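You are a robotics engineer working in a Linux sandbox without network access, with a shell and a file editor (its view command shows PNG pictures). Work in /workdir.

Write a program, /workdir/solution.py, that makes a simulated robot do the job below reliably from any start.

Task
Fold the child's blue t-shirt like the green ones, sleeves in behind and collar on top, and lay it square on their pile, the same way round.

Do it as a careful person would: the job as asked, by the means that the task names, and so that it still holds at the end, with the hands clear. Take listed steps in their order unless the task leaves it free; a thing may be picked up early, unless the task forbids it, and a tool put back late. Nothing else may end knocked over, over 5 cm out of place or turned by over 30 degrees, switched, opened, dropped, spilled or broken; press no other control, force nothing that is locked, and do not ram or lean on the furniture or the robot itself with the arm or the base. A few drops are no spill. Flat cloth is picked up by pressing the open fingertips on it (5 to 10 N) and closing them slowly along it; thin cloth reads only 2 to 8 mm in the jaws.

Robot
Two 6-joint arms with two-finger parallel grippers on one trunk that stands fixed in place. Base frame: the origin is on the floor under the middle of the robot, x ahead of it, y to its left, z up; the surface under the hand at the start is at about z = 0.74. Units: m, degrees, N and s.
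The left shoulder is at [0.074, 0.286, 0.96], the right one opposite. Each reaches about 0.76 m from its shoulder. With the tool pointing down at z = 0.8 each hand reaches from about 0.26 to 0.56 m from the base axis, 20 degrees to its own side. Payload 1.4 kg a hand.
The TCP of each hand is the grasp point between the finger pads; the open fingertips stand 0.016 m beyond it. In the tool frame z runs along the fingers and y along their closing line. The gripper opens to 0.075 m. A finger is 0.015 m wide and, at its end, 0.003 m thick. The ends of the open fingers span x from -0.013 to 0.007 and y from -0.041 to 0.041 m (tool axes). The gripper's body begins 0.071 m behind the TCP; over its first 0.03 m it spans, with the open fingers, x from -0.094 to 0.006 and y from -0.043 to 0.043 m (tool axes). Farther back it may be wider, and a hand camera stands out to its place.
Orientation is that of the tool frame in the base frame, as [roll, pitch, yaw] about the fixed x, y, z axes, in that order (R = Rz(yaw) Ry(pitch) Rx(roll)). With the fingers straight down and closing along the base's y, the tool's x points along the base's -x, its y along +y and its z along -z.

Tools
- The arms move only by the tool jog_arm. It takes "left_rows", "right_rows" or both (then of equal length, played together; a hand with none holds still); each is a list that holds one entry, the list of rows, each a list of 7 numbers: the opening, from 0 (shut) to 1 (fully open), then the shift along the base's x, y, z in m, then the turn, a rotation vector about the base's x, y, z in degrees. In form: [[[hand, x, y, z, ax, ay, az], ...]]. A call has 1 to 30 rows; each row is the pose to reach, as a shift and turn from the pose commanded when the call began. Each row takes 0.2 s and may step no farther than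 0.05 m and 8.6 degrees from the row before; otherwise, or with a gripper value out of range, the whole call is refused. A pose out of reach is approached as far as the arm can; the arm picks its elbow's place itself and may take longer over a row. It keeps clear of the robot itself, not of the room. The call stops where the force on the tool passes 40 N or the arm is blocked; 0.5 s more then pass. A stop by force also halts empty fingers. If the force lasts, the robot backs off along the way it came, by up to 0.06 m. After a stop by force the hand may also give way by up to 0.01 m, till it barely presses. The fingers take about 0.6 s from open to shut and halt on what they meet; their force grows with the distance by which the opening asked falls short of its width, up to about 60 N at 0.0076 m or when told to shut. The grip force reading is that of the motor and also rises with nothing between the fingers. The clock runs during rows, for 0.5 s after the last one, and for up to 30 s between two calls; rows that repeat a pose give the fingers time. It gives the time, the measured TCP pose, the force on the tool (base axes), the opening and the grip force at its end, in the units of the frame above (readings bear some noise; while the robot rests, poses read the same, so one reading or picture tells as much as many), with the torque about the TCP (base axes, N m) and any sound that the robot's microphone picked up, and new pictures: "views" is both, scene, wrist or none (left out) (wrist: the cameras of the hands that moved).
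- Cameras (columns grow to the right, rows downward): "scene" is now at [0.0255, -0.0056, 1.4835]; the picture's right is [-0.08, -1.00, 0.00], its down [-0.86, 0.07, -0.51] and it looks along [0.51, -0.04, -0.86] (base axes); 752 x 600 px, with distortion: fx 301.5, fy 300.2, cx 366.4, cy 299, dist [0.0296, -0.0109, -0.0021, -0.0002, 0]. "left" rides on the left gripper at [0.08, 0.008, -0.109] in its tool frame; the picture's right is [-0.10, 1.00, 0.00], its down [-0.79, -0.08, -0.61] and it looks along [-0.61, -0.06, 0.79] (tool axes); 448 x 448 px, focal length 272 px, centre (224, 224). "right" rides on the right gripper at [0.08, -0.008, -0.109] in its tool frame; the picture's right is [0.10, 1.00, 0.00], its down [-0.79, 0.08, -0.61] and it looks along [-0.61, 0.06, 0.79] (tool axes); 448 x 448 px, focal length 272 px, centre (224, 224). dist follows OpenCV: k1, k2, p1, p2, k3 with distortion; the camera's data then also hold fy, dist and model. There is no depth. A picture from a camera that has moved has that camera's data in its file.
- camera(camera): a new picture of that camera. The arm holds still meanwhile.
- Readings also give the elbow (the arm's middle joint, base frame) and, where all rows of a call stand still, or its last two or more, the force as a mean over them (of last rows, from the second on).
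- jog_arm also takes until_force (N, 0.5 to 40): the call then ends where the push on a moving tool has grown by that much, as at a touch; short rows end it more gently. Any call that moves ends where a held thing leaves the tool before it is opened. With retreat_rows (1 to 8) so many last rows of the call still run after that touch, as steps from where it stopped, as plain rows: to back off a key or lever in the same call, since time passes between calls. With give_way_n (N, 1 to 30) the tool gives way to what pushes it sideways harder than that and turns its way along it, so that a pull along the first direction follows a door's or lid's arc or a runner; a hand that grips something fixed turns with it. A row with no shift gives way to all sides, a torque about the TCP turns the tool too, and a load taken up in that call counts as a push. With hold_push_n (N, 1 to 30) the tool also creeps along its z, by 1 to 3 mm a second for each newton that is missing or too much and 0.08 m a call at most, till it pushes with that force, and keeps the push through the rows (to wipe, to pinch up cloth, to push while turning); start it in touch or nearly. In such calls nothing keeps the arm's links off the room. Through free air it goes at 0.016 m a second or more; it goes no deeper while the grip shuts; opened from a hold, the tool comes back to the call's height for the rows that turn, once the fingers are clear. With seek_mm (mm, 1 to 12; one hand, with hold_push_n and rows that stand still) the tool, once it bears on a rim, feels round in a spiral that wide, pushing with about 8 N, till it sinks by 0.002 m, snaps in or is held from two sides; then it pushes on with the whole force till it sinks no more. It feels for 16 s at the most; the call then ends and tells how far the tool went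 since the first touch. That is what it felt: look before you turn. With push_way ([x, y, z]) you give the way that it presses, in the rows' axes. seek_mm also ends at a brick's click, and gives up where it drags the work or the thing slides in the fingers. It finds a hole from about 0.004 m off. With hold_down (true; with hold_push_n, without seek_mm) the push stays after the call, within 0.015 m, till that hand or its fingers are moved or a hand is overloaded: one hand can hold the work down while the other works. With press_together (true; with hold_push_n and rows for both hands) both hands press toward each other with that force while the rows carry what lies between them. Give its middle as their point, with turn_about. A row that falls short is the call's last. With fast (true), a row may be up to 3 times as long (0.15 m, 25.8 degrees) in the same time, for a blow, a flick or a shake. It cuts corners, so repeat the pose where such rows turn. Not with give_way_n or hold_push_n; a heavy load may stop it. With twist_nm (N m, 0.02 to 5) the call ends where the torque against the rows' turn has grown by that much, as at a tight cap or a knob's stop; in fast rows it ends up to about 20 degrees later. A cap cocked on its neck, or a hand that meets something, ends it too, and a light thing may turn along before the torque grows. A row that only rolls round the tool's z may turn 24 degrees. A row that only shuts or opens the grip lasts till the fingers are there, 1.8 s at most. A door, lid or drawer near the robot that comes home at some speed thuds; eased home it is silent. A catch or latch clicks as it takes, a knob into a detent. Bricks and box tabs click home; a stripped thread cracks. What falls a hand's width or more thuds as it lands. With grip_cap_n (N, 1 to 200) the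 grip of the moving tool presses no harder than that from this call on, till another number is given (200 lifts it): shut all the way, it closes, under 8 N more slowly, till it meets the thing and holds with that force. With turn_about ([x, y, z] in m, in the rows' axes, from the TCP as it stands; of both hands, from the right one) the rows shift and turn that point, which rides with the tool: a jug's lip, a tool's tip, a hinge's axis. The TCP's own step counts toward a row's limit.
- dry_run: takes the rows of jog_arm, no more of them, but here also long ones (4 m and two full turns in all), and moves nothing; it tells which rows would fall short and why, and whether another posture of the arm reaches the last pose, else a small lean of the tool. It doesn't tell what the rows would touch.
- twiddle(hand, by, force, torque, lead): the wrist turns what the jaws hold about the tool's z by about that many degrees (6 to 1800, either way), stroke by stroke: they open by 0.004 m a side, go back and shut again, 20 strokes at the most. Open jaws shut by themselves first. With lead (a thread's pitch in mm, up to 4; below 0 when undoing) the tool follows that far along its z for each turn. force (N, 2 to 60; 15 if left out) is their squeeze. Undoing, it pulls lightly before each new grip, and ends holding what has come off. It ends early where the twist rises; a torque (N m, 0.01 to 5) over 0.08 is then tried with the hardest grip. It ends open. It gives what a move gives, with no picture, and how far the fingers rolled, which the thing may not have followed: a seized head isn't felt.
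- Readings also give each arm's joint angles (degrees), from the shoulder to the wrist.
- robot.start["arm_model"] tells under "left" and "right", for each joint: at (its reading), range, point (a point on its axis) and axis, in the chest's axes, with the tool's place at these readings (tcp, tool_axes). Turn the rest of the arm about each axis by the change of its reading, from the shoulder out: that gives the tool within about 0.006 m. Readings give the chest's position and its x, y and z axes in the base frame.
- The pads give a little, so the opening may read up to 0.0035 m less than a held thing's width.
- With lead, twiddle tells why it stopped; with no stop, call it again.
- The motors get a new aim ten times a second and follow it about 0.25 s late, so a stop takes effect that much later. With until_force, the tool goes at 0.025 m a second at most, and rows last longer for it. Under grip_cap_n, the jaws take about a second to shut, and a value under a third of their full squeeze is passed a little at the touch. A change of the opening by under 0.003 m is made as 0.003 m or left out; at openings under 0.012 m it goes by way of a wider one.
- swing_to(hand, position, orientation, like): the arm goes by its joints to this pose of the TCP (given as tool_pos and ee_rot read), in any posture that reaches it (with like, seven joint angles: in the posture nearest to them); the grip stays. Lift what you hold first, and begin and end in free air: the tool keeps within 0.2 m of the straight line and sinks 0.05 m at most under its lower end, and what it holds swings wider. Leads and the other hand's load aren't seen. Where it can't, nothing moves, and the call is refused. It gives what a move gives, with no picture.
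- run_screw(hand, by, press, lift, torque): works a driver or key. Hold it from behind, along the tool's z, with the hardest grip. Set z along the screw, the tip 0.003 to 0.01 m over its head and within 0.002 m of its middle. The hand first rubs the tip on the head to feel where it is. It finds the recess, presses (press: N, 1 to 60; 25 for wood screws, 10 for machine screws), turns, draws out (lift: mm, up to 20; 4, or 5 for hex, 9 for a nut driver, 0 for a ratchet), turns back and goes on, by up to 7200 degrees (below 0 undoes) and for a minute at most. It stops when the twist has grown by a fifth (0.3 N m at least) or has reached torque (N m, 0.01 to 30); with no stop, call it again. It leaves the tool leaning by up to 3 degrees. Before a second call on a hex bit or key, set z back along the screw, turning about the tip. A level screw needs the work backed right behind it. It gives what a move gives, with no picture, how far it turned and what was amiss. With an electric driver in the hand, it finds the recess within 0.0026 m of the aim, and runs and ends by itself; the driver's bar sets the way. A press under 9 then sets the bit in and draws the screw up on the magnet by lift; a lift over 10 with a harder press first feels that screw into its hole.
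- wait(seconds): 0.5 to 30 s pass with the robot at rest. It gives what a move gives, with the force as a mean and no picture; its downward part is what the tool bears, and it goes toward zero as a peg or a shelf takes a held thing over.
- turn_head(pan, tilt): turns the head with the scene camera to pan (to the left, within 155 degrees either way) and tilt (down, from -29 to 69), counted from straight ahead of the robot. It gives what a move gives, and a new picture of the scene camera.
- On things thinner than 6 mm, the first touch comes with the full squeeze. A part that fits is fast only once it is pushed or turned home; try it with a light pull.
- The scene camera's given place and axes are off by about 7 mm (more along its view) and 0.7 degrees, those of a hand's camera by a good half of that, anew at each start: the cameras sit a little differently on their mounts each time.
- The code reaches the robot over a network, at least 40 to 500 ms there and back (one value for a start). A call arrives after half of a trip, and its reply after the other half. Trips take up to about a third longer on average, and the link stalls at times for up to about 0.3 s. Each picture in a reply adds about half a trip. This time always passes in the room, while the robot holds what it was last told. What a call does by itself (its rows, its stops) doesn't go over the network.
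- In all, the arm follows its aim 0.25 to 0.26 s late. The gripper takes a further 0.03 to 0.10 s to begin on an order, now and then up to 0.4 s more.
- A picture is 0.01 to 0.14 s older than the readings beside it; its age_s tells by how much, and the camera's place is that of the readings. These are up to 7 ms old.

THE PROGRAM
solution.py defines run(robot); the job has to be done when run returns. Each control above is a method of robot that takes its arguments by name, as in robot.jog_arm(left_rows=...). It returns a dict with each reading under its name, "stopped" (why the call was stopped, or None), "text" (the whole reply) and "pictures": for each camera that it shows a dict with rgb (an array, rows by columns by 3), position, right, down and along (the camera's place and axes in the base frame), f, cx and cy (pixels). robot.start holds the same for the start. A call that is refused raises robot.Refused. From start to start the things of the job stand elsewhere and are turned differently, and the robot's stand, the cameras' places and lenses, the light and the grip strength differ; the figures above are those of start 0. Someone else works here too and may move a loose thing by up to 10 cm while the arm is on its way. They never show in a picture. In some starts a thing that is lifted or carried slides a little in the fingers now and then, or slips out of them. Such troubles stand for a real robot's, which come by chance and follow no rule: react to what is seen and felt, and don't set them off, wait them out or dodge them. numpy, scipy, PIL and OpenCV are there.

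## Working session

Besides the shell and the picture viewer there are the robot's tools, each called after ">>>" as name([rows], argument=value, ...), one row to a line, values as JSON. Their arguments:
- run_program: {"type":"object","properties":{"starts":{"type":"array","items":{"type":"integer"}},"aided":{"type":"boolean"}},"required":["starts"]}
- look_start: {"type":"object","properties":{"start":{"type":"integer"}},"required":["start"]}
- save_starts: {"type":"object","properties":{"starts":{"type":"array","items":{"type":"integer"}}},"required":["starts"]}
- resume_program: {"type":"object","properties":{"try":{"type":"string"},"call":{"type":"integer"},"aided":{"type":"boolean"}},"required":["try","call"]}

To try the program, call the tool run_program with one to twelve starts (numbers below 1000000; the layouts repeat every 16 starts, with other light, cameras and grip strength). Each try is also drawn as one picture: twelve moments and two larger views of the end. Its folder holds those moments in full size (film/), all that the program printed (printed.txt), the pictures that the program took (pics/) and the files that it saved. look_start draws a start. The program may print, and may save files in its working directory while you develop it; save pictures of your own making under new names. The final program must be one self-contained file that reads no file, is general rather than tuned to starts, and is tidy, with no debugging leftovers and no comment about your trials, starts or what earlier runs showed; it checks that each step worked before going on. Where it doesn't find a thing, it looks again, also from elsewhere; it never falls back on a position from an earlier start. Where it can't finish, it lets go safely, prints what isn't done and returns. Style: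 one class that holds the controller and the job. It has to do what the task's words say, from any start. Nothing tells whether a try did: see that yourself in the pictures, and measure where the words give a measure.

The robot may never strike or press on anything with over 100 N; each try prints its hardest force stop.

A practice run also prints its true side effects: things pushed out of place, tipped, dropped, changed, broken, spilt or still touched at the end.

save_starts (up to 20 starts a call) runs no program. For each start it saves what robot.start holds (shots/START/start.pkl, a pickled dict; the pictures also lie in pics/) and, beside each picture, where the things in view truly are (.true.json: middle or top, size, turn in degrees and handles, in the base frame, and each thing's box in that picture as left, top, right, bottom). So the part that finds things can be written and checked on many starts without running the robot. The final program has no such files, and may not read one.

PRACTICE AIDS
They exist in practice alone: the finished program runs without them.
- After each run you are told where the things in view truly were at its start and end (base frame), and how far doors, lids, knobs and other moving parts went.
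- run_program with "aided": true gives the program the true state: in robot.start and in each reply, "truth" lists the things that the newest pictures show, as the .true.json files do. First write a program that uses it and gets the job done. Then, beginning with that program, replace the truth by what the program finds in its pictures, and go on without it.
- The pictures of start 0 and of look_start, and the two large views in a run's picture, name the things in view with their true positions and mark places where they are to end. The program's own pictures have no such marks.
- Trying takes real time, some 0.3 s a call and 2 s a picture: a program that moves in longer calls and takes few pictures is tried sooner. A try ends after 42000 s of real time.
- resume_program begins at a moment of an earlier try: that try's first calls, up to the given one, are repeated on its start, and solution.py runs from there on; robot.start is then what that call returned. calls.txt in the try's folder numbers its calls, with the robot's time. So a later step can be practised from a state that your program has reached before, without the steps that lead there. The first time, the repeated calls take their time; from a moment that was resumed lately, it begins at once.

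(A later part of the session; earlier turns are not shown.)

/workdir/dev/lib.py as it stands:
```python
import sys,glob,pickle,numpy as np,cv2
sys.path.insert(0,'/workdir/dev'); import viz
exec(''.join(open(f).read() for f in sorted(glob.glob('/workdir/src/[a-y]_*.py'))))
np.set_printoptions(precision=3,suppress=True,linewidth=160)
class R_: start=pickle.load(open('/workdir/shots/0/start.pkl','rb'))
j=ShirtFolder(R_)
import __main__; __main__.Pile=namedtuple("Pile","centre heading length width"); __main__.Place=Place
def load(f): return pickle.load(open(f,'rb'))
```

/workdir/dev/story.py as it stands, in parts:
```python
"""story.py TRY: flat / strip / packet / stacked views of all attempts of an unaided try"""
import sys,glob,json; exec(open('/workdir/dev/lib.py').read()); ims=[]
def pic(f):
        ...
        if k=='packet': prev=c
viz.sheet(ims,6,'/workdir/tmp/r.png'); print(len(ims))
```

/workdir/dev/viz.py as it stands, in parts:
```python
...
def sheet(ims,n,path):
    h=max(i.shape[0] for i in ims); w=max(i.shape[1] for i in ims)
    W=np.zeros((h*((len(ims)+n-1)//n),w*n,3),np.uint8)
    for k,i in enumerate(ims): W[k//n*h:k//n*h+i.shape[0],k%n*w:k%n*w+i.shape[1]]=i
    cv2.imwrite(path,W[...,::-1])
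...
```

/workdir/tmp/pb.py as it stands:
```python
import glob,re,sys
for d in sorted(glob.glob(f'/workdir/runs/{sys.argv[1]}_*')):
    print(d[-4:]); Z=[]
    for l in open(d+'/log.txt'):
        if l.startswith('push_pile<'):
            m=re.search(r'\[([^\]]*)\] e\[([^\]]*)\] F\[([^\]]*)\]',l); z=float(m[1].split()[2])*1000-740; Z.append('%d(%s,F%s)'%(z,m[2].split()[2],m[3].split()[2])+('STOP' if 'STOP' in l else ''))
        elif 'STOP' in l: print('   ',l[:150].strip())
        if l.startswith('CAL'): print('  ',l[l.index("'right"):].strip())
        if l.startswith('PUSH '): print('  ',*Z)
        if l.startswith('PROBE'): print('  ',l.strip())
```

>>> run_program(starts=[1049,409,473,1023,1036,1025,1041,1029,1045,405,397,1037], aided=true)

```text
start 1049: the program ran to its end; ended at 272 s after 190 calls; force stops 0; side effects: none; picture: runs/074_start1049/film.png
truly, at the start (base frame, m): blue t-shirt middle [0.454, -0.022, 0.766], its own corners (two of the hem, then the upper outer ends) [[0.472, -0.027, 0.741], [0.432, 0.027, 0.741], [0.407, 0.06, 0.745], [0.527, -0.089, 0.741]], the middle of its top edge [0.442, 0.092, 0.741], 24% lying open; folded green t-shirt middle [0.462, -0.37, 0.771], turned -86.0 degrees; folded green t-shirt middle [0.462, -0.365, 0.75], turned -89.0 degrees
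truly, at the end (base frame, m): blue t-shirt middle [0.604, 0.421, 0.771], its own corners (two of the hem, then the upper outer ends) [[0.635, 0.399, 0.741], [0.568, 0.39, 0.741], [0.562, 0.395, 0.756], [0.648, 0.501, 0.741]], the middle of its top edge [0.53, 0.419, 0.743], 21% lying open; folded green t-shirt middle [0.469, -0.377, 0.771], turned -79.0 degrees; folded green t-shirt middle [0.474, -0.367, 0.75], turned -83.0 degrees

start 409: the program ran to its end; ended at 312 s after 212 calls; force stops 0; side effects: none; picture: runs/074_start409/film.png
truly, at the start (base frame, m): blue t-shirt middle [0.454, -0.022, 0.766], its own corners (two of the hem, then the upper outer ends) [[0.472, -0.027, 0.741], [0.432, 0.027, 0.741], [0.407, 0.06, 0.745], [0.527, -0.089, 0.741]], the middle of its top edge [0.442, 0.092, 0.741], 24% lying open; folded green t-shirt middle [0.462, -0.37, 0.771], turned -86.0 degrees; folded green t-shirt middle [0.462, -0.365, 0.75], turned -89.0 degrees
truly, at the end (base frame, m): blue t-shirt middle [0.602, 0.419, 0.768], its own corners (two of the hem, then the upper outer ends) [[0.639, 0.373, 0.741], [0.573, 0.395, 0.741], [0.549, 0.406, 0.741], [0.672, 0.48, 0.741]], the middle of its top edge [0.521, 0.43, 0.75], 22% lying open; folded green t-shirt middle [0.482, -0.374, 0.771], turned -95.0 degrees; folded green t-shirt middle [0.487, -0.379, 0.75], turned -100.0 degrees

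start 473: the program ran to its end; ended at 306 s after 181 calls; force stops 0; side effects: none; picture: runs/074_start473/film.png
truly, at the start (base frame, m): blue t-shirt middle [0.454, -0.022, 0.766], its own corners (two of the hem, then the upper outer ends) [[0.472, -0.027, 0.741], [0.432, 0.027, 0.741], [0.407, 0.06, 0.745], [0.527, -0.089, 0.741]], the middle of its top edge [0.442, 0.092, 0.741], 24% lying open; folded green t-shirt middle [0.462, -0.37, 0.771], turned -86.0 degrees; folded green t-shirt middle [0.462, -0.365, 0.75], turned -89.0 degrees
truly, at the end (base frame, m): blue t-shirt middle [0.599, 0.417, 0.767], its own corners (two of the hem, then the upper outer ends) [[0.617, 0.375, 0.741], [0.562, 0.381, 0.741], [0.556, 0.394, 0.752], [0.672, 0.484, 0.741]], the middle of its top edge [0.529, 0.419, 0.741], 24% lying open; folded green t-shirt middle [0.456, -0.384, 0.771], turned -73.0 degrees; folded green t-shirt middle [0.46, -0.373, 0.75], turned -78.0 degrees

start 1023: the program ran to its end; ended at 273 s after 176 calls; force stops 0; side effects: none; picture: runs/074_start1023/film.png
truly, at the start (base frame, m): blue t-shirt middle [0.456, -0.132, 0.766], its own corners (two of the hem, then the upper outer ends) [[0.472, -0.143, 0.741], [0.45, -0.079, 0.741], [0.437, -0.039, 0.745], [0.505, -0.218, 0.741]], the middle of its top edge [0.48, -0.02, 0.741], 24% lying open; folded green t-shirt middle [0.498, -0.471, 0.771], turned -72.0 degrees; folded green t-shirt middle [0.496, -0.465, 0.75], turned -74.0 degrees
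truly, at the end (base frame, m): blue t-shirt middle [0.593, 0.424, 0.768], its own corners (two of the hem, then the upper outer ends) [[0.658, 0.342, 0.742], [0.571, 0.392, 0.741], [0.544, 0.41, 0.741], [0.672, 0.504, 0.729]], the middle of its top edge [0.494, 0.452, 0.742], 22% lying open; folded green t-shirt middle [0.483, -0.475, 0.771], turned -71.0 degrees; folded green t-shirt middle [0.487, -0.468, 0.75], turned -74.0 degrees

start 1036: the program ran to its end; ended at 371 s after 272 calls; force stops 0; side effects: none; picture: runs/074_start1036/film.png
truly, at the start (base frame, m): blue t-shirt middle [0.433, -0.046, 0.766], its own corners (two of the hem, then the upper outer ends) [[0.452, -0.049, 0.741], [0.407, 0.0, 0.741], [0.378, 0.031, 0.745], [0.513, -0.105, 0.741]], the middle of its top edge [0.409, 0.066, 0.741], 24% lying open; folded green t-shirt middle [0.536, -0.441, 0.771], turned -117.0 degrees; folded green t-shirt middle [0.534, -0.432, 0.75], turned -120.0 degrees
truly, at the end (base frame, m): blue t-shirt middle [0.61, 0.407, 0.765], its own corners (two of the hem, then the upper outer ends) [[0.622, 0.379, 0.741], [0.578, 0.357, 0.741], [0.574, 0.388, 0.748], [0.654, 0.497, 0.741]], the middle of its top edge [0.522, 0.403, 0.742], 25% lying open; folded green t-shirt middle [0.518, -0.435, 0.771], turned -125.0 degrees; folded green t-shirt middle [0.519, -0.432, 0.75], turned -125.0 degrees

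start 1025: the program ran to its end; ended at 218 s after 167 calls; force stops 0; side effects: none; picture: runs/074_start1025/film.png
truly, at the start (base frame, m): blue t-shirt middle [0.412, -0.279, 0.766], its own corners (two of the hem, then the upper outer ends) [[0.421, -0.296, 0.741], [0.435, -0.23, 0.741], [0.443, -0.189, 0.745], [0.412, -0.378, 0.741]], the middle of its top edge [0.49, -0.194, 0.741], 24% lying open; folded green t-shirt middle [0.137, -0.625, 0.771], turned -134.0 degrees; folded green t-shirt middle [0.138, -0.622, 0.75], turned -137.0 degrees
truly, at the end (base frame, m): blue t-shirt middle [0.452, -0.007, 0.764], its own corners (two of the hem, then the upper outer ends) [[0.425, -0.15, 0.742], [0.431, -0.104, 0.742], [0.471, 0.028, 0.741], [0.528, -0.029, 0.741]], the middle of its top edge [0.452, 0.097, 0.735], 24% lying open; folded green t-shirt middle [0.143, -0.625, 0.771], turned -153.0 degrees; folded green t-shirt middle [0.148, -0.624, 0.75], turned -155.0 degrees

start 1041: the program ran to its end; ended at 300 s after 160 calls; force stops 0; side effects: none; picture: runs/074_start1041/film.png
truly, at the start (base frame, m): blue t-shirt middle [0.412, -0.279, 0.766], its own corners (two of the hem, then the upper outer ends) [[0.421, -0.296, 0.741], [0.435, -0.23, 0.741], [0.443, -0.189, 0.745], [0.412, -0.378, 0.741]], the middle of its top edge [0.49, -0.194, 0.741], 24% lying open; folded green t-shirt middle [0.137, -0.625, 0.771], turned -134.0 degrees; folded green t-shirt middle [0.138, -0.622, 0.75], turned -137.0 degrees
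truly, at the end (base frame, m): blue t-shirt middle [0.449, -0.011, 0.764], its own corners (two of the hem, then the upper outer ends) [[0.418, -0.16, 0.742], [0.426, -0.108, 0.742], [0.46, 0.001, 0.741], [0.536, -0.042, 0.741]], the middle of its top edge [0.463, 0.099, 0.731], 25% lying open; folded green t-shirt middle [0.148, -0.632, 0.771], turned -145.0 degrees; folded green t-shirt middle [0.143, -0.633, 0.75], turned -145.0 degrees

start 1029: the program ran to its end; ended at 459 s after 265 calls; force stops 0; side effects: none; picture: runs/074_start1029/film.png
truly, at the start (base frame, m): blue t-shirt middle [0.461, 0.237, 0.766], its own corners (two of the hem, then the upper outer ends) [[0.477, 0.247, 0.741], [0.411, 0.257, 0.741], [0.369, 0.263, 0.745], [0.56, 0.242, 0.741]], the middle of its top edge [0.372, 0.31, 0.741], 24% lying open
truly, at the end (base frame, m): blue t-shirt middle [0.745, 0.413, 0.774], its own corners (two of the hem, then the upper outer ends) [[0.786, 0.389, 0.741], [0.784, 0.357, 0.741], [0.735, 0.365, 0.748], [0.804, 0.464, 0.741]], the middle of its top edge [0.683, 0.37, 0.741], 18% lying open

start 1045: the program ran to its end; ended at 258 s after 178 calls; force stops 0; side effects: none; picture: runs/074_start1045/film.png
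truly, at the start (base frame, m): blue t-shirt middle [0.461, 0.237, 0.766], its own corners (two of the hem, then the upper outer ends) [[0.477, 0.247, 0.741], [0.411, 0.257, 0.741], [0.369, 0.263, 0.745], [0.56, 0.242, 0.741]], the middle of its top edge [0.372, 0.31, 0.741], 24% lying open
truly, at the end (base frame, m): blue t-shirt middle [0.742, 0.412, 0.772], its own corners (two of the hem, then the upper outer ends) [[0.76, 0.398, 0.741], [0.772, 0.362, 0.741], [0.746, 0.353, 0.743], [0.754, 0.436, 0.741]], the middle of its top edge [0.695, 0.386, 0.745], 19% lying open

start 405: the program ran to its end; ended at 247 s after 173 calls; force stops 0; side effects: none; picture: runs/074_start405/film.png
truly, at the start (base frame, m): blue t-shirt middle [0.461, 0.237, 0.766], its own corners (two of the hem, then the upper outer ends) [[0.477, 0.247, 0.741], [0.411, 0.257, 0.741], [0.369, 0.263, 0.745], [0.56, 0.242, 0.741]], the middle of its top edge [0.372, 0.31, 0.741], 24% lying open
truly, at the end (base frame, m): blue t-shirt middle [0.746, 0.411, 0.772], its own corners (two of the hem, then the upper outer ends) [[0.773, 0.396, 0.741], [0.791, 0.363, 0.741], [0.74, 0.355, 0.742], [0.802, 0.481, 0.741]], the middle of its top edge [0.684, 0.354, 0.742], 19% lying open

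start 397: the program ran to its end; ended at 223 s after 157 calls; force stops 0; side effects: none; picture: runs/074_start397/film.png
truly, at the start (base frame, m): blue t-shirt middle [0.436, 0.221, 0.766], its own corners (two of the hem, then the upper outer ends) [[0.451, 0.21, 0.741], [0.434, 0.275, 0.741], [0.423, 0.316, 0.745], [0.478, 0.132, 0.741]], the middle of its top edge [0.468, 0.332, 0.741], 24% lying open; folded green t-shirt middle [0.538, -0.224, 0.771], turned -66.0 degrees; folded green t-shirt middle [0.535, -0.222, 0.75], turned -69.0 degrees
truly, at the end (base frame, m): blue t-shirt middle [0.609, 0.396, 0.769], its own corners (two of the hem, then the upper outer ends) [[0.606, 0.352, 0.741], [0.555, 0.375, 0.741], [0.583, 0.391, 0.748], [0.689, 0.385, 0.741]], the middle of its top edge [0.606, 0.491, 0.741], 21% lying open

start 1037: the program ran to its end; ended at 228 s after 133 calls; force stops 0; side effects: none; picture: runs/074_start1037/film.png
truly, at the start (base frame, m): blue t-shirt middle [0.435, 0.222, 0.766], its own corners (two of the hem, then the upper outer ends) [[0.451, 0.21, 0.741], [0.434, 0.275, 0.741], [0.423, 0.316, 0.745], [0.478, 0.132, 0.741]], the middle of its top edge [0.467, 0.332, 0.741], 24% lying open; folded green t-shirt middle [0.538, -0.224, 0.771], turned -66.0 degrees; folded green t-shirt middle [0.536, -0.222, 0.75], turned -69.0 degrees
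truly, at the end (base frame, m): blue t-shirt middle [0.611, 0.396, 0.771], its own corners (two of the hem, then the upper outer ends) [[0.625, 0.346, 0.741], [0.573, 0.375, 0.741], [0.6, 0.392, 0.746], [0.693, 0.392, 0.741]], the middle of its top edge [0.611, 0.498, 0.741], 19% lying open
```

```bash
cd /workdir; python dev/pb.py 074
```

```text
1023
   [369  24 -14] 3a r L11 15 19 8 11 err [-2 -4  0] shear [-1 -9  2]
   [363 -19  -1] 3a r L8 14 8 11 8 7 9 8 err [-25 -12  -1] shear [ 0 -2  3]
   [338 -15  -4] 3a r L7 15 8 10 9 err [19  2  0] shear [-2 -1  3]
   [ 371 -182   23] 3a r r L2 7 6 7 6 8 7 5 err [-10  -3  -1] shear [-4 -7  3]
   END [-10  -3   0]
1025
   [ 366 -316   28] 2a r L2 7 6 6 6 7 8 6 err [-3 -2 11] shear [ 4 -7  2]
   [ 312 -338   23] 3a r r L2 8 6 6 6 5 7 6 err [ 8 -1 -4] shear [-1 -1  2]
   [ 316 -461  -21] 3a r L2 6 7 8 7 5 7 7 err [1 6 0] shear [-5 -1  2]
   END [  7   0 -14]
1029
   [353 243 -17] 1a l l L2 7 8 7 6 7 7 5 err [-7 -3  1] shear [ 8 -2  0]
   [369 373   9] 3a l L2 6 7 6 7 7 6 7 err [-7 -2 -1] shear [ 7 -2  1]
   [386 296  15] 3b l L6 10 16 16 16/F7 err [28 19  2] shear [ 0  1 -1]
   [510  94  41] 2a l L5 12 8 9 6 6 8 8 err [-4  4 -8] shear [ -1 -11   0]
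   [473  62  50] 3a r r L6 10 10 11 9 10 10 9 err [ 1 -4 -3] shear None
   [500  43  56] 3a r r L5 10 8 10 8 10 8 9 err [ 4  2 -2] shear [  2 -11   0]
   [534  25  62] 3a r r L6 14 5 13 6 9 10 9 err [ 4  9 -3] shear [  2 -14   1]
   END [  1  -4 -17]
1036
   [367  31  -4] 3a r L6 9 13 5 9 8 7 7 err [-14 -10  -2] shear [3 1 2]
   [360 -22   1] 3a r L3 11 4 7 8 7 6 6 err [-7 -8 -2] shear [2 1 4]
   [343 -34  15] 3a r r L4 8 8 9 7 8 7 6 err [13 10 -2] shear [ 2 -1  4]
   [ 438 -194   45] 3a r r L2 8 6 6 6 err [-16  -3  -2] shear None
   [ 490 -285   18] 3a r r L2 4 11 7 7 6 7 5 err [-11   2  -1] shear [-7 -6  4]
   [ 504 -362    6] 3a r L2 5 10 6 6 7 6 5 err [-13   7  -1] shear [-4  2  5]
   [ 496 -458  -11] 3a r L2 9 2 9 6 8 6 6 err [ 3 -1  3] shear [-4 -3  4]
   [ 488 -487  -18] 1a r L3 6 7 8 7 7 7 7 err [-2 -2  1] shear [-1 -3  0]
   END [-15   5  -7]
1037
   [344  48 -18] 1a l l L6 15 5 10 8 9 10 7 err [15  0  2] shear [ 0 -7  3]
   [359 139  10] 3b l L6 13 13 15/F6 16/F7 18/F6 21 24 err [10  6  1] shear [ 4 -2  0]
   END [10  6 13]
1041
   [ 381 -348   27] 1a r L3 7 9 8 6 9 8 7 err [-2 -9  1] shear [ 7 -1  0]
   [ 369 -289    1] 3a r L4 8 7 7 8 err [-6  9 -5] shear [-3 -5  0]
   [ 297 -474  -34] 3a r L2 7 5 7 5 6 7 7 err [10 -7 -6] shear [5 1 0]
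   END [10 -7 -9]
1045
   [382 288 -39] 1a l l L1 5 6 7 6 6 7 4 err [-7  2  2] shear [ 5 -1  2]
   [429 374 -14] 3a l L2 8 4 7 6 7 7 4 err [-11  -7  -1] shear [ 4 -2  2]
   [450 197  25] 3b l L6 12 9 8 9 9 9/F6 10 err [11 43 -1] shear [ 3 -7  2]
   END [  8  17 -15]
1049
   [372  18 -13] 3a r L1 7 8 1 8 6 5 5 err [ 13 -13   6] shear [3 1 3]
   [371 -26   2] 3a r L-3 3 2 2 5 4 5 4 err [  8 -10   5] shear [-1 -4  3]
   [342 -20  -5] 3a r L-3 4 -2 4 3 3 3 5 err [  9 -15   5] shear [ 1 -1  4]
   [ 435 -298   36] 3a r r L-2 5 3 2 3 4 4 4 err [  2 -10  -6] shear [ -5 -10   4]
   END [11 -6  6]
397
   [339 -37  16] 3b l L0 8 4/F20 0/F24 err [ 3 14  0] shear [ 2 -4  2]
   [354 -48  23] 3a r r L3 9 9 11 11 8 8 9 err [-14  -3  -1] shear [3 0 2]
   [ 466 -241   34] 0b r L0 8 9 9 10 10 10/F7 10/F6 err [  8 -13   0] shear [ 5 -7  1]
   END [ 3 -3 -8]
405
   [384 287 -39] 1a l l L1 7 6 4 6 7 5 6 err [11 -6  2] shear [ 7 -1  4]
   [432 371 -14] 3a l L2 7 6 7 6 8 6 5 err [-13  -9   0] shear [ 6 -1  3]
   [450 196  25] 3b l L6 12 8 9 9 10 10 11 err [15 32 -2] shear [ 4 -5  3]
   END [  7   4 -15]
409
   [375  23 -14] 3a r L0 7 5 5 3 3 6 6 err [ 11 -14   4] shear [3 1 3]
   [366 -25   2] 3a r L-4 4 -3 2 3 4 4 4 err [  4 -10   3] shear [-1 -6  3]
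   [345 -54   3] 3a r L-4 -1 4 0 4 2 4 4 err [27 -1  3] shear [ 3 -2  4]
   [ 425 -218   47] 3a r r L-4 1 1 1 3 3 2 4 err [10 -7  0] shear [-7 -8  4]
   [ 478 -332    7] 3a r L-5 -2 5 1 1 2 1 2 err [ 2 -5 -1] shear [-5  5  5]
   END [24 -6 -9]
473
   [372  23 -13] 3a r L1 9 8 2 5 7 8 5 err [  9 -17   4] shear [3 1 3]
   [369 -24   4] 3a r L-3 3 -1 5 2 4 2 6 err [  2 -12   5] shear [-1 -8  3]
   [350  36 -16] 3a r L2 12 4 6 6 err [ 11 -14   5] shear [ -3 -10   4]
   [363 -88  14] 3a r r L-4 0 3 2 3 2 3 7 err [ -3 -13   5] shear [ -4 -11   5]
   END [ -3 -13  13]
```

```bash
cd /workdir; grep "push_pile<\|feel_table<\|   G\|FEEL\|TABLE" runs/074_start397/log.txt | cut -c1-200 | head -12; python - <<'E'
exec(open('dev/lib.py').read())
ims=[]
for s,ks in ((397,(0,1,2)),(1029,(16,17,18,19,20))):
  F=sorted(glob.glob(f'runs/074_start{s}/p*_left_push.pkl'))
  for k in ks:
    im=np.ascontiguousarray(load(F[k])['rgb'][100:400]); cv2.putText(im,f'{s} {k}',(3,14),0,.55,(255,0,0),1); ims.append(im)
viz.sheet(ims,4,'tmp/r.png')
E
```

```text
TABLE (0.0, 0.239) [0.29 0.  ] -0.0
push_pile<g t=133.6 w=374 |l [0.248 0.078 0.817] e[1 1 2] F[1 1 2] w75.0
FEEL_TABLE  0.0
push_pile<g t=138.8 w=379 |l [0.258 0.042 0.748] e[ 0 -1  2] F[-2  2  1] w75.0
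   G [([0.335, -0.032, 0.75], -78.0), ([0.336, -0.041, 0.771], -76.0)] [-0.605  0.002 -0.796]
push_pile<g t=141.6 w=382 |l [0.261 0.034 0.744] e[ 1 27  1] F[-8 11 20] w74.8
   G [([0.34, -0.038, 0.75], -76.0), ([0.341, -0.045, 0.771], -73.0)] [-0.538  0.051 -0.841]
push_pile<g t=144.3 w=386 |l [0.265 0.027 0.74 ] e[-1 57 -5] F[-10  16  24] w75.0
   G [([0.349, -0.048, 0.75], -72.0), ([0.351, -0.052, 0.771], -70.0)] [-0.461  0.128 -0.878]
push_pile<g t=145.9 w=389 |l [0.251 0.016 0.75 ] e[  4 -27 -89] F[-2  2  1] w75.0
push_pile<g t=161.8 w=406 |r [0.283 0.019 0.88 ] e[0 0 1] F[-2 -3  0] w74.8
push_pile<g t=163.3 w=407 |r [0.285 0.067 0.819] e[ 1 -1  2] F[0 0 1] w74.8
```

View /workdir/tmp/r.png

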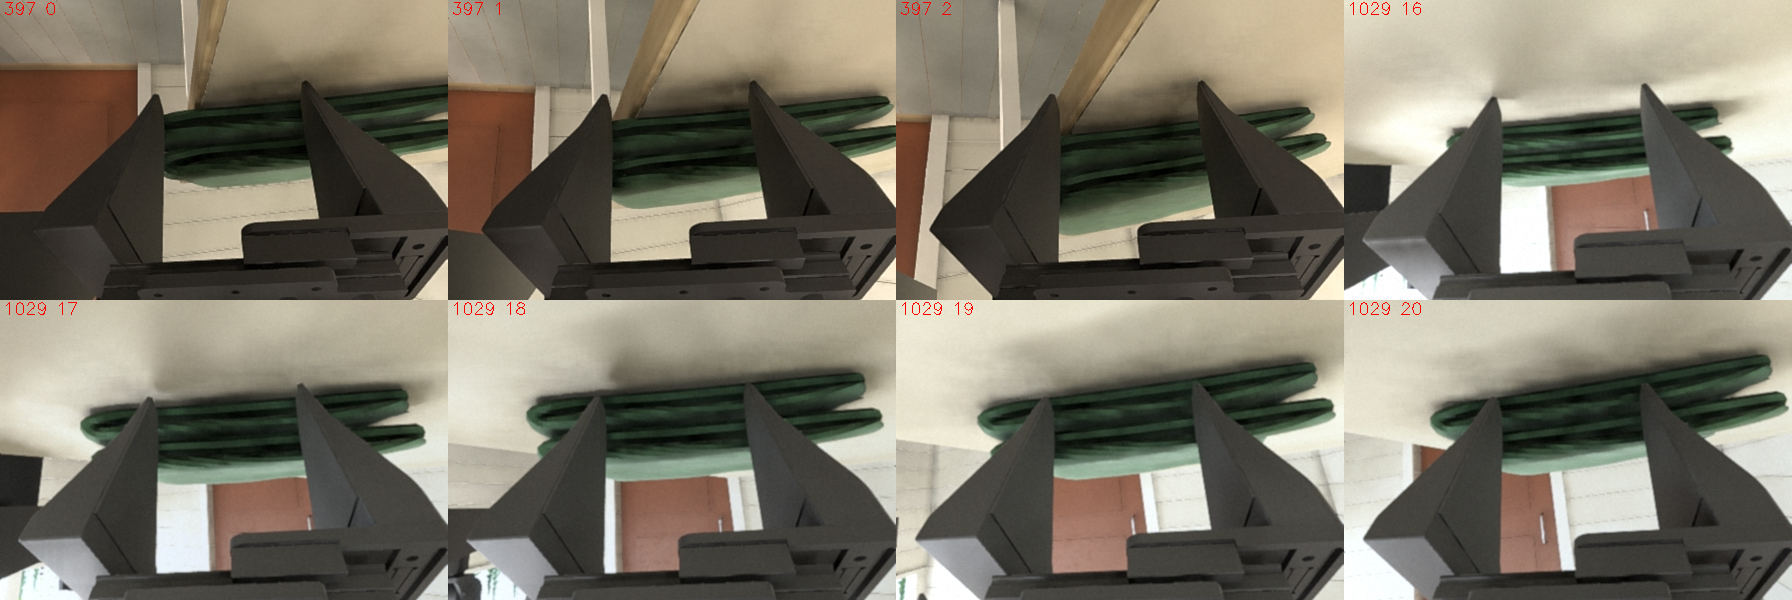

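```bash
cd /workdir; grep -A12 "t=144.3" runs/074_start397/log.txt | cut -c1-220; grep -A6 "t=154.2" runs/071_start397/log.txt | cut -c1-220; grep -B3 -A22 "facing=0" runs/074_start1029/log.txt | cut -c1-220 | grep -v "^   pic"
```

```text
push_pile<g t=144.3 w=386 |l [0.265 0.027 0.74 ] e[-1 57 -5] F[-10  16  24] w75.0
   pic37 truth [[0.606, 0.352, 0.741], [0.555, 0.375, 0.741], [0.583, 0.391, 0.748], [0.689, 0.385, 0.741], [0.606, 0.491, 0.741]] 0.21 0.841 [([0.351, -0.052], 20.0), ([0.349, -0.048], 18.0)]
   G [([0.349, -0.048, 0.75], -72.0), ([0.351, -0.052, 0.771], -70.0)] [-0.461  0.128 -0.878]
push_pile<g t=145.9 w=389 |l [0.251 0.016 0.75 ] e[  4 -27 -89] F[-2  2  1] w75.0
     > left hand out of reach, approached as far as the arm can: row 3 (row 3: the arm would meet the robot's body; short by 0.014 m and 0.0 degrees)
PUSH_PILE [Place(centre=([ 0.539, -0.217]), heading=23.902)] Place(centre=([ 0.351, -0.062]), heading=23.379)
rest<sight_pile t=146.9 w=390 |l [0.251 0.014 0.753] e[  51 -536 -227] F[ 0 -1  0] w75.0
     > left hand out of reach, approached as far as the arm can: row 1 (row 1: the arm would meet the robot's body; short by 0.035 m and 0.0 degrees)
rest<sight_pile t=151.4 w=393 |l [0.201 0.546 0.982] e[ 1 -4  2] F[-3 -6 -5] w75.0
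   pic38 truth [[0.606, 0.352, 0.741], [0.555, 0.375, 0.741], [0.583, 0.391, 0.748], [0.689, 0.385, 0.741], [0.606, 0.491, 0.741]] 0.21 0.841 []
SIGHT_PILE  Place(centre=([ 0.354, -0.048]), heading=22.601)
CHOOSE_PUSH  Push(places=[Place(centre=([ 0.354, -0.048]), heading=22.601), Place(centre=([ 0.372, -0.082]), heading=24.590), Place(centre=([ 0.392, -0.114]), heading=26.580), Place(centre=([ 0.412, -0.146]), heading=28.
push_pile<g t=161.8 w=406 |r [0.283 0.019 0.88 ] e[0 0 1] F[-2 -3  0] w74.8
push_pile<g t=154.2 w=393 |l [ 0.282 -0.071  0.753] e[-54  86   6] F[-9 15 25] w74.0
push_pile<g t=155.5 w=395 |l [ 0.308 -0.135  0.769] e[ -3   7 -78] F[0 3 2] w75.0
     > left hand out of reach, approached as far as the arm can: row 3 (row 3: the arm would meet the robot's body; short by 0.021 m and 0.0 degrees)
PUSH_PILE [Place(centre=([ 0.539, -0.218]), heading=22.540)] Place(centre=([ 0.451, -0.158]), heading=59.770)
rest<sight_pile t=160.2 w=399 |l [0.205 0.542 0.977] e[ 5 -8 -3] F[-1 -4 -4] w75.0
   pic35 truth [[0.614, 0.348, 0.741], [0.568, 0.38, 0.741], [0.596, 0.399, 0.746], [0.697, 0.387, 0.741], [0.595, 0.503, 0.742]] 0.21 0.838 []
SIGHT_PILE  Place(centre=([ 0.415, -0.127]), heading=60.629)
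rest<sight_pile t=271.1 w=677 |l [0.2   0.551 0.978] e[ 0  1 -2] F[ 2  0 -2] w74.6
SIGHT_PILE  Place(centre=([0.386, 0.296]), heading=14.948)
CHOOSE_PUSH  Push(places=[Place(centre=([0.386, 0.296]), heading=14.948), Place(centre=([0.408, 0.218]), heading=22.842), Place(centre=([0.44 , 0.144]), heading=30.736), Place(centre=([0.482, 0.075]), heading=38.630), Pl
push_pile<g t=279.5 w=686 |l [0.337 0.422 0.816] e[0 0 1] F[-2  1  3] w74.6
feel_table<g t=282.0 w=688 |l [0.337 0.424 0.746] e[10  6 14] F[ 2  6 13] w74.4
   G [([0.382, 0.292, 0.75], -78.0), ([0.389, 0.29, 0.771], -77.0)] [-0.608  0.023 -0.793]
FEEL_TABLE  0.006258234225653414
push_pile<g t=285.6 w=692 |l [0.343 0.389 0.75 ] e[-2  1 -2] F[ 0  1 -1] w74.6
   G [([0.382, 0.292, 0.75], -78.0), ([0.389, 0.29, 0.771], -77.0)] [-0.598 -0.007 -0.801]
push_pile<g t=290.8 w=699 |l [0.358 0.308 0.756] e[3 5 3] F[4 4 0] w74.6
   G [([0.408, 0.227, 0.75], -70.0), ([0.415, 0.224, 0.771], -70.0)] [-0.599  0.014 -0.8  ]
push_pile<g t=295.8 w=709 |l [0.389 0.227 0.756] e[13  5  9] F[1 2 4] w74.6
   G [([0.457, 0.153, 0.75], -60.0), ([0.458, 0.155, 0.771], -60.0)] [-0.618  0.046 -0.785]
push_pile<g t=300.9 w=719 |l [0.428 0.147 0.756] e[21  4 17] F[-2  4  7] w74.6
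   G [([0.51, 0.09, 0.75], -50.0), ([0.51, 0.091, 0.771], -51.0)] [-0.645  0.059 -0.762]
push_pile<g t=303.5 w=722 |l [0.409 0.171 0.854] e[-1  1 -3] F[-2  0 -2] w74.6
PUSH_PILE [Place(centre=([ 0.658, -0.09 ]), heading=74.153)] Place(centre=([0.482, 0.075]), heading=38.630)
rest<sight_pile t=307.8 w=725 |l [0.2   0.549 0.98 ] e[ 0 -1  0] F[-2 -4 -3] w74.6
SIGHT_PILE  Place(centre=([0.51 , 0.094]), heading=41.412)
```

```bash
cd /workdir; ls runs/072_start1051; cat runs/072_start1051/printed.txt; awk '{d=$2-p; p=$2; if($4=="camera") printf "C%s ", (c?"":$1); else if($4=="dry_run") printf "d"; else printf "%.1f ",d; c=($4=="camera")}' runs/072_start1051/calls.txt | fold -w 220
```

```text
calls.txt
film
film.png
pics
printed.txt
solution.py
3.6 1.3 C3 d2.7 C6 d2.5 C9 d1.6 C12 d1.8 C15 d2.0 C18 d2.0 C21 d2.8 C24 d2.6 C27 d1.8 C30 d3.6 C33 3.3 d2.6 C37 d2.4 C40 d1.6 C43 d1.8 C46 d2.0 C49 d2.2 C52 d2.9 C55 d2.6 C58 d2.4 C61 d3.6 C64 3.3 C66 C C C d4.6 C72 3.6 
4.1 0.8 1.1 5.6 6.4 C79 C d5.0 1.8 C84 3.4 4.7 0.8 C88 5.1 7.0 1.2 6.4 C93 C d4.7 C97 3.5 3.9 1.1 C101 5.6 6.4 C104 C d5.1 1.2 C109 3.5 4.8 0.8 5.5 11.5 C115 C d4.8 C119 3.5 4.3 0.9 0.9 5.4 6.4 C126 C d4.4 C130 3.5 4.9 0
.8 5.9 6.0 C136 C d4.8 1.9 C141 3.5 5.5 0.8 C145 5.5 11.0 C148 C d5.0 1.2 C153 3.5 4.6 0.8 5.5 6.4 C159 C d4.9 1.7 C164 3.5 5.0 1.1 C168 5.5 6.7 C171 C d4.4 C175 3.4 2.7 6.8 C179 d3.4 C182 3.5 3.2 11.0 C186 d4.4 C189 3.4
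 2.6 6.8 C193 d3.6 C196 3.5 2.8 6.2 C200 4.9 1.7 C203 3.5 4.8 7.3 C207 C C 3.3 C211 6.7 3.2 3.8 C215 C 5.2 C218 3.5 4.6 6.8 C222 C 1.2 C225 C d5.0 C229 1.7 3.3 3.2 3.3 3.3 3.3 3.3 3.3 1.9 4.8 C240 C d5.1 C244 3.4 3.6 1.2
 3.2 5.4 C250 C d3.8 C254 3.5 3.9 0.8 5.5 11.2 C260 C d4.8 1.6 C265 3.5 5.1 0.8 0.9 5.5 6.0 C272 C dd4.3 C277 3.5 4.6 0.8 5.8 6.0 C283 C d4.8 1.8 C288 3.5 5.0 0.8 C292 5.5 6.6 C295 C d5.0 C299 3.5 4.4 0.9 0.8 5.6 6.5 C30
6 C d4.8 1.6 C311 3.5 4.6 0.8 C315 5.6 6.5 C318 C d4.4 C322 3.5 2.6 6.8 C326 d3.4 C329 3.5 3.2 6.4 C333 d4.5 C336 3.4 2.7 7.6 C340 d3.7 C343 3.5 2.8 6.4 C347 4.9 1.4 C350 3.5 4.8 7.2 C354 1.2 C356 C C d4.6 C361 3.5 2.9 1
.2 3.3 5.5 C367 C d4.6 C371 3.5 1.3 4.8 6.2 C376 C d4.4 C380 3.5 4.2 1.0 2.9 2.4 6.2 C387 C d4.9 1.4 C392 3.5 5.2 0.8 0.8 0.8 0.9 5.7 10.6 C401 C d4.2 C405 3.5 4.6 0.9 5.7 6.2 C411 C d4.8 2.3 C416 3.4 5.3 0.9 C420 5.5 6.
5 C423 C d4.2 C427 3.4 2.7 6.8 C431 d3.6 C434 3.5 2.8 11.0 C438 d4.3 C441 3.4 2.7 7.2 C445 d3.4 C448 3.5 3.0 6.4 C452 4.9 1.6 C455 3.5 5.0 7.2 C459 C C 3.3 C463 1.9 2.8 C466 3.3 C468 6.7 3.2 4.0 C472 C 5.1 C475 3.5 4.6 7
.0 C479 C 1.2 C482 C d5.2 C486 1.7 3.4 3.2 3.4 3.4 3.5 3.4 3.4 1.8 4.8 C497 C d5.0 C501 3.5 3.2 1.2 3.2 5.4 C507 C d5.0 C511 3.5 1.2 5.1 C515 C d2.8 C519 3.5 3.4 1.2 2.0 3.4 5.4 C526 C d4.6 C530 3.5 3.5 0.8 0.8 5.4 11.2 
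C537 C d4.8 1.8 C542 3.5 4.7 0.8 0.8 5.4 6.2 C549 C d4.2 C553 3.5 4.4 0.9 5.7 6.0 C559 C d4.9 1.8 C564 3.5 4.8 0.8 C568 5.8 6.6 C571 C d4.2 C575 3.5 2.6 6.8 C579 d3.6 C582 3.5 3.1 6.2 C586 d4.4 C589 3.5 2.6 7.3 C593 d3.6
 C596 3.4 2.9 6.2 C600 4.7 1.6 C603 3.5 4.6 7.2 C607 C C 3.2 C611 6.7 3.2 3.8 C615 C 5.1 C618 3.5 4.6 7.0 C622 C 1.2 C625 C d5.1 C629 1.6 3.4 3.3 3.4 3.4 3.4 3.4 3.4 1.8 4.9 C640 C d3.0 C644 3.5 3.7 1.2 3.5 5.4 C650 C d5
.0 C654 3.5 4.6 0.8 5.6 6.4 C660 C d4.7 C664 3.5 4.6 0.8 5.5 6.4 C670 C dddd4.6 C677 3.5 4.2 0.8 5.5 6.4 C683 C d4.6 C687 3.5 4.8 1.0 5.6 6.5 C693 C d4.9 1.8 C698 3.5 4.9 0.8 C702 5.5 6.5 C705 C d4.6 2.1 C710 3.5 4.6 0.8
 5.7 11.0 C716 C d4.9 1.8 C721 3.5 5.0 1.0 C725 5.5 6.7 C728 C d4.4 C732 3.5 2.6 11.4 C736 d3.4 C739 3.5 3.4 6.4 C743 d4.4 C746 3.5 2.6 6.8 C750 d3.6 C753 3.5 2.8 10.8 C757 5.1 1.6 C760 3.5 4.7 12.0 C764 C C 3.3 C768 6.7
 3.2 4.1 C772 C 5.1 C775 3.6 4.6 7.1 C779 C C d5.3 C784 1.7 3.3 3.9 3.9 3.9 3.9 3.9 4.0 1.8 4.8 C795 C 
```

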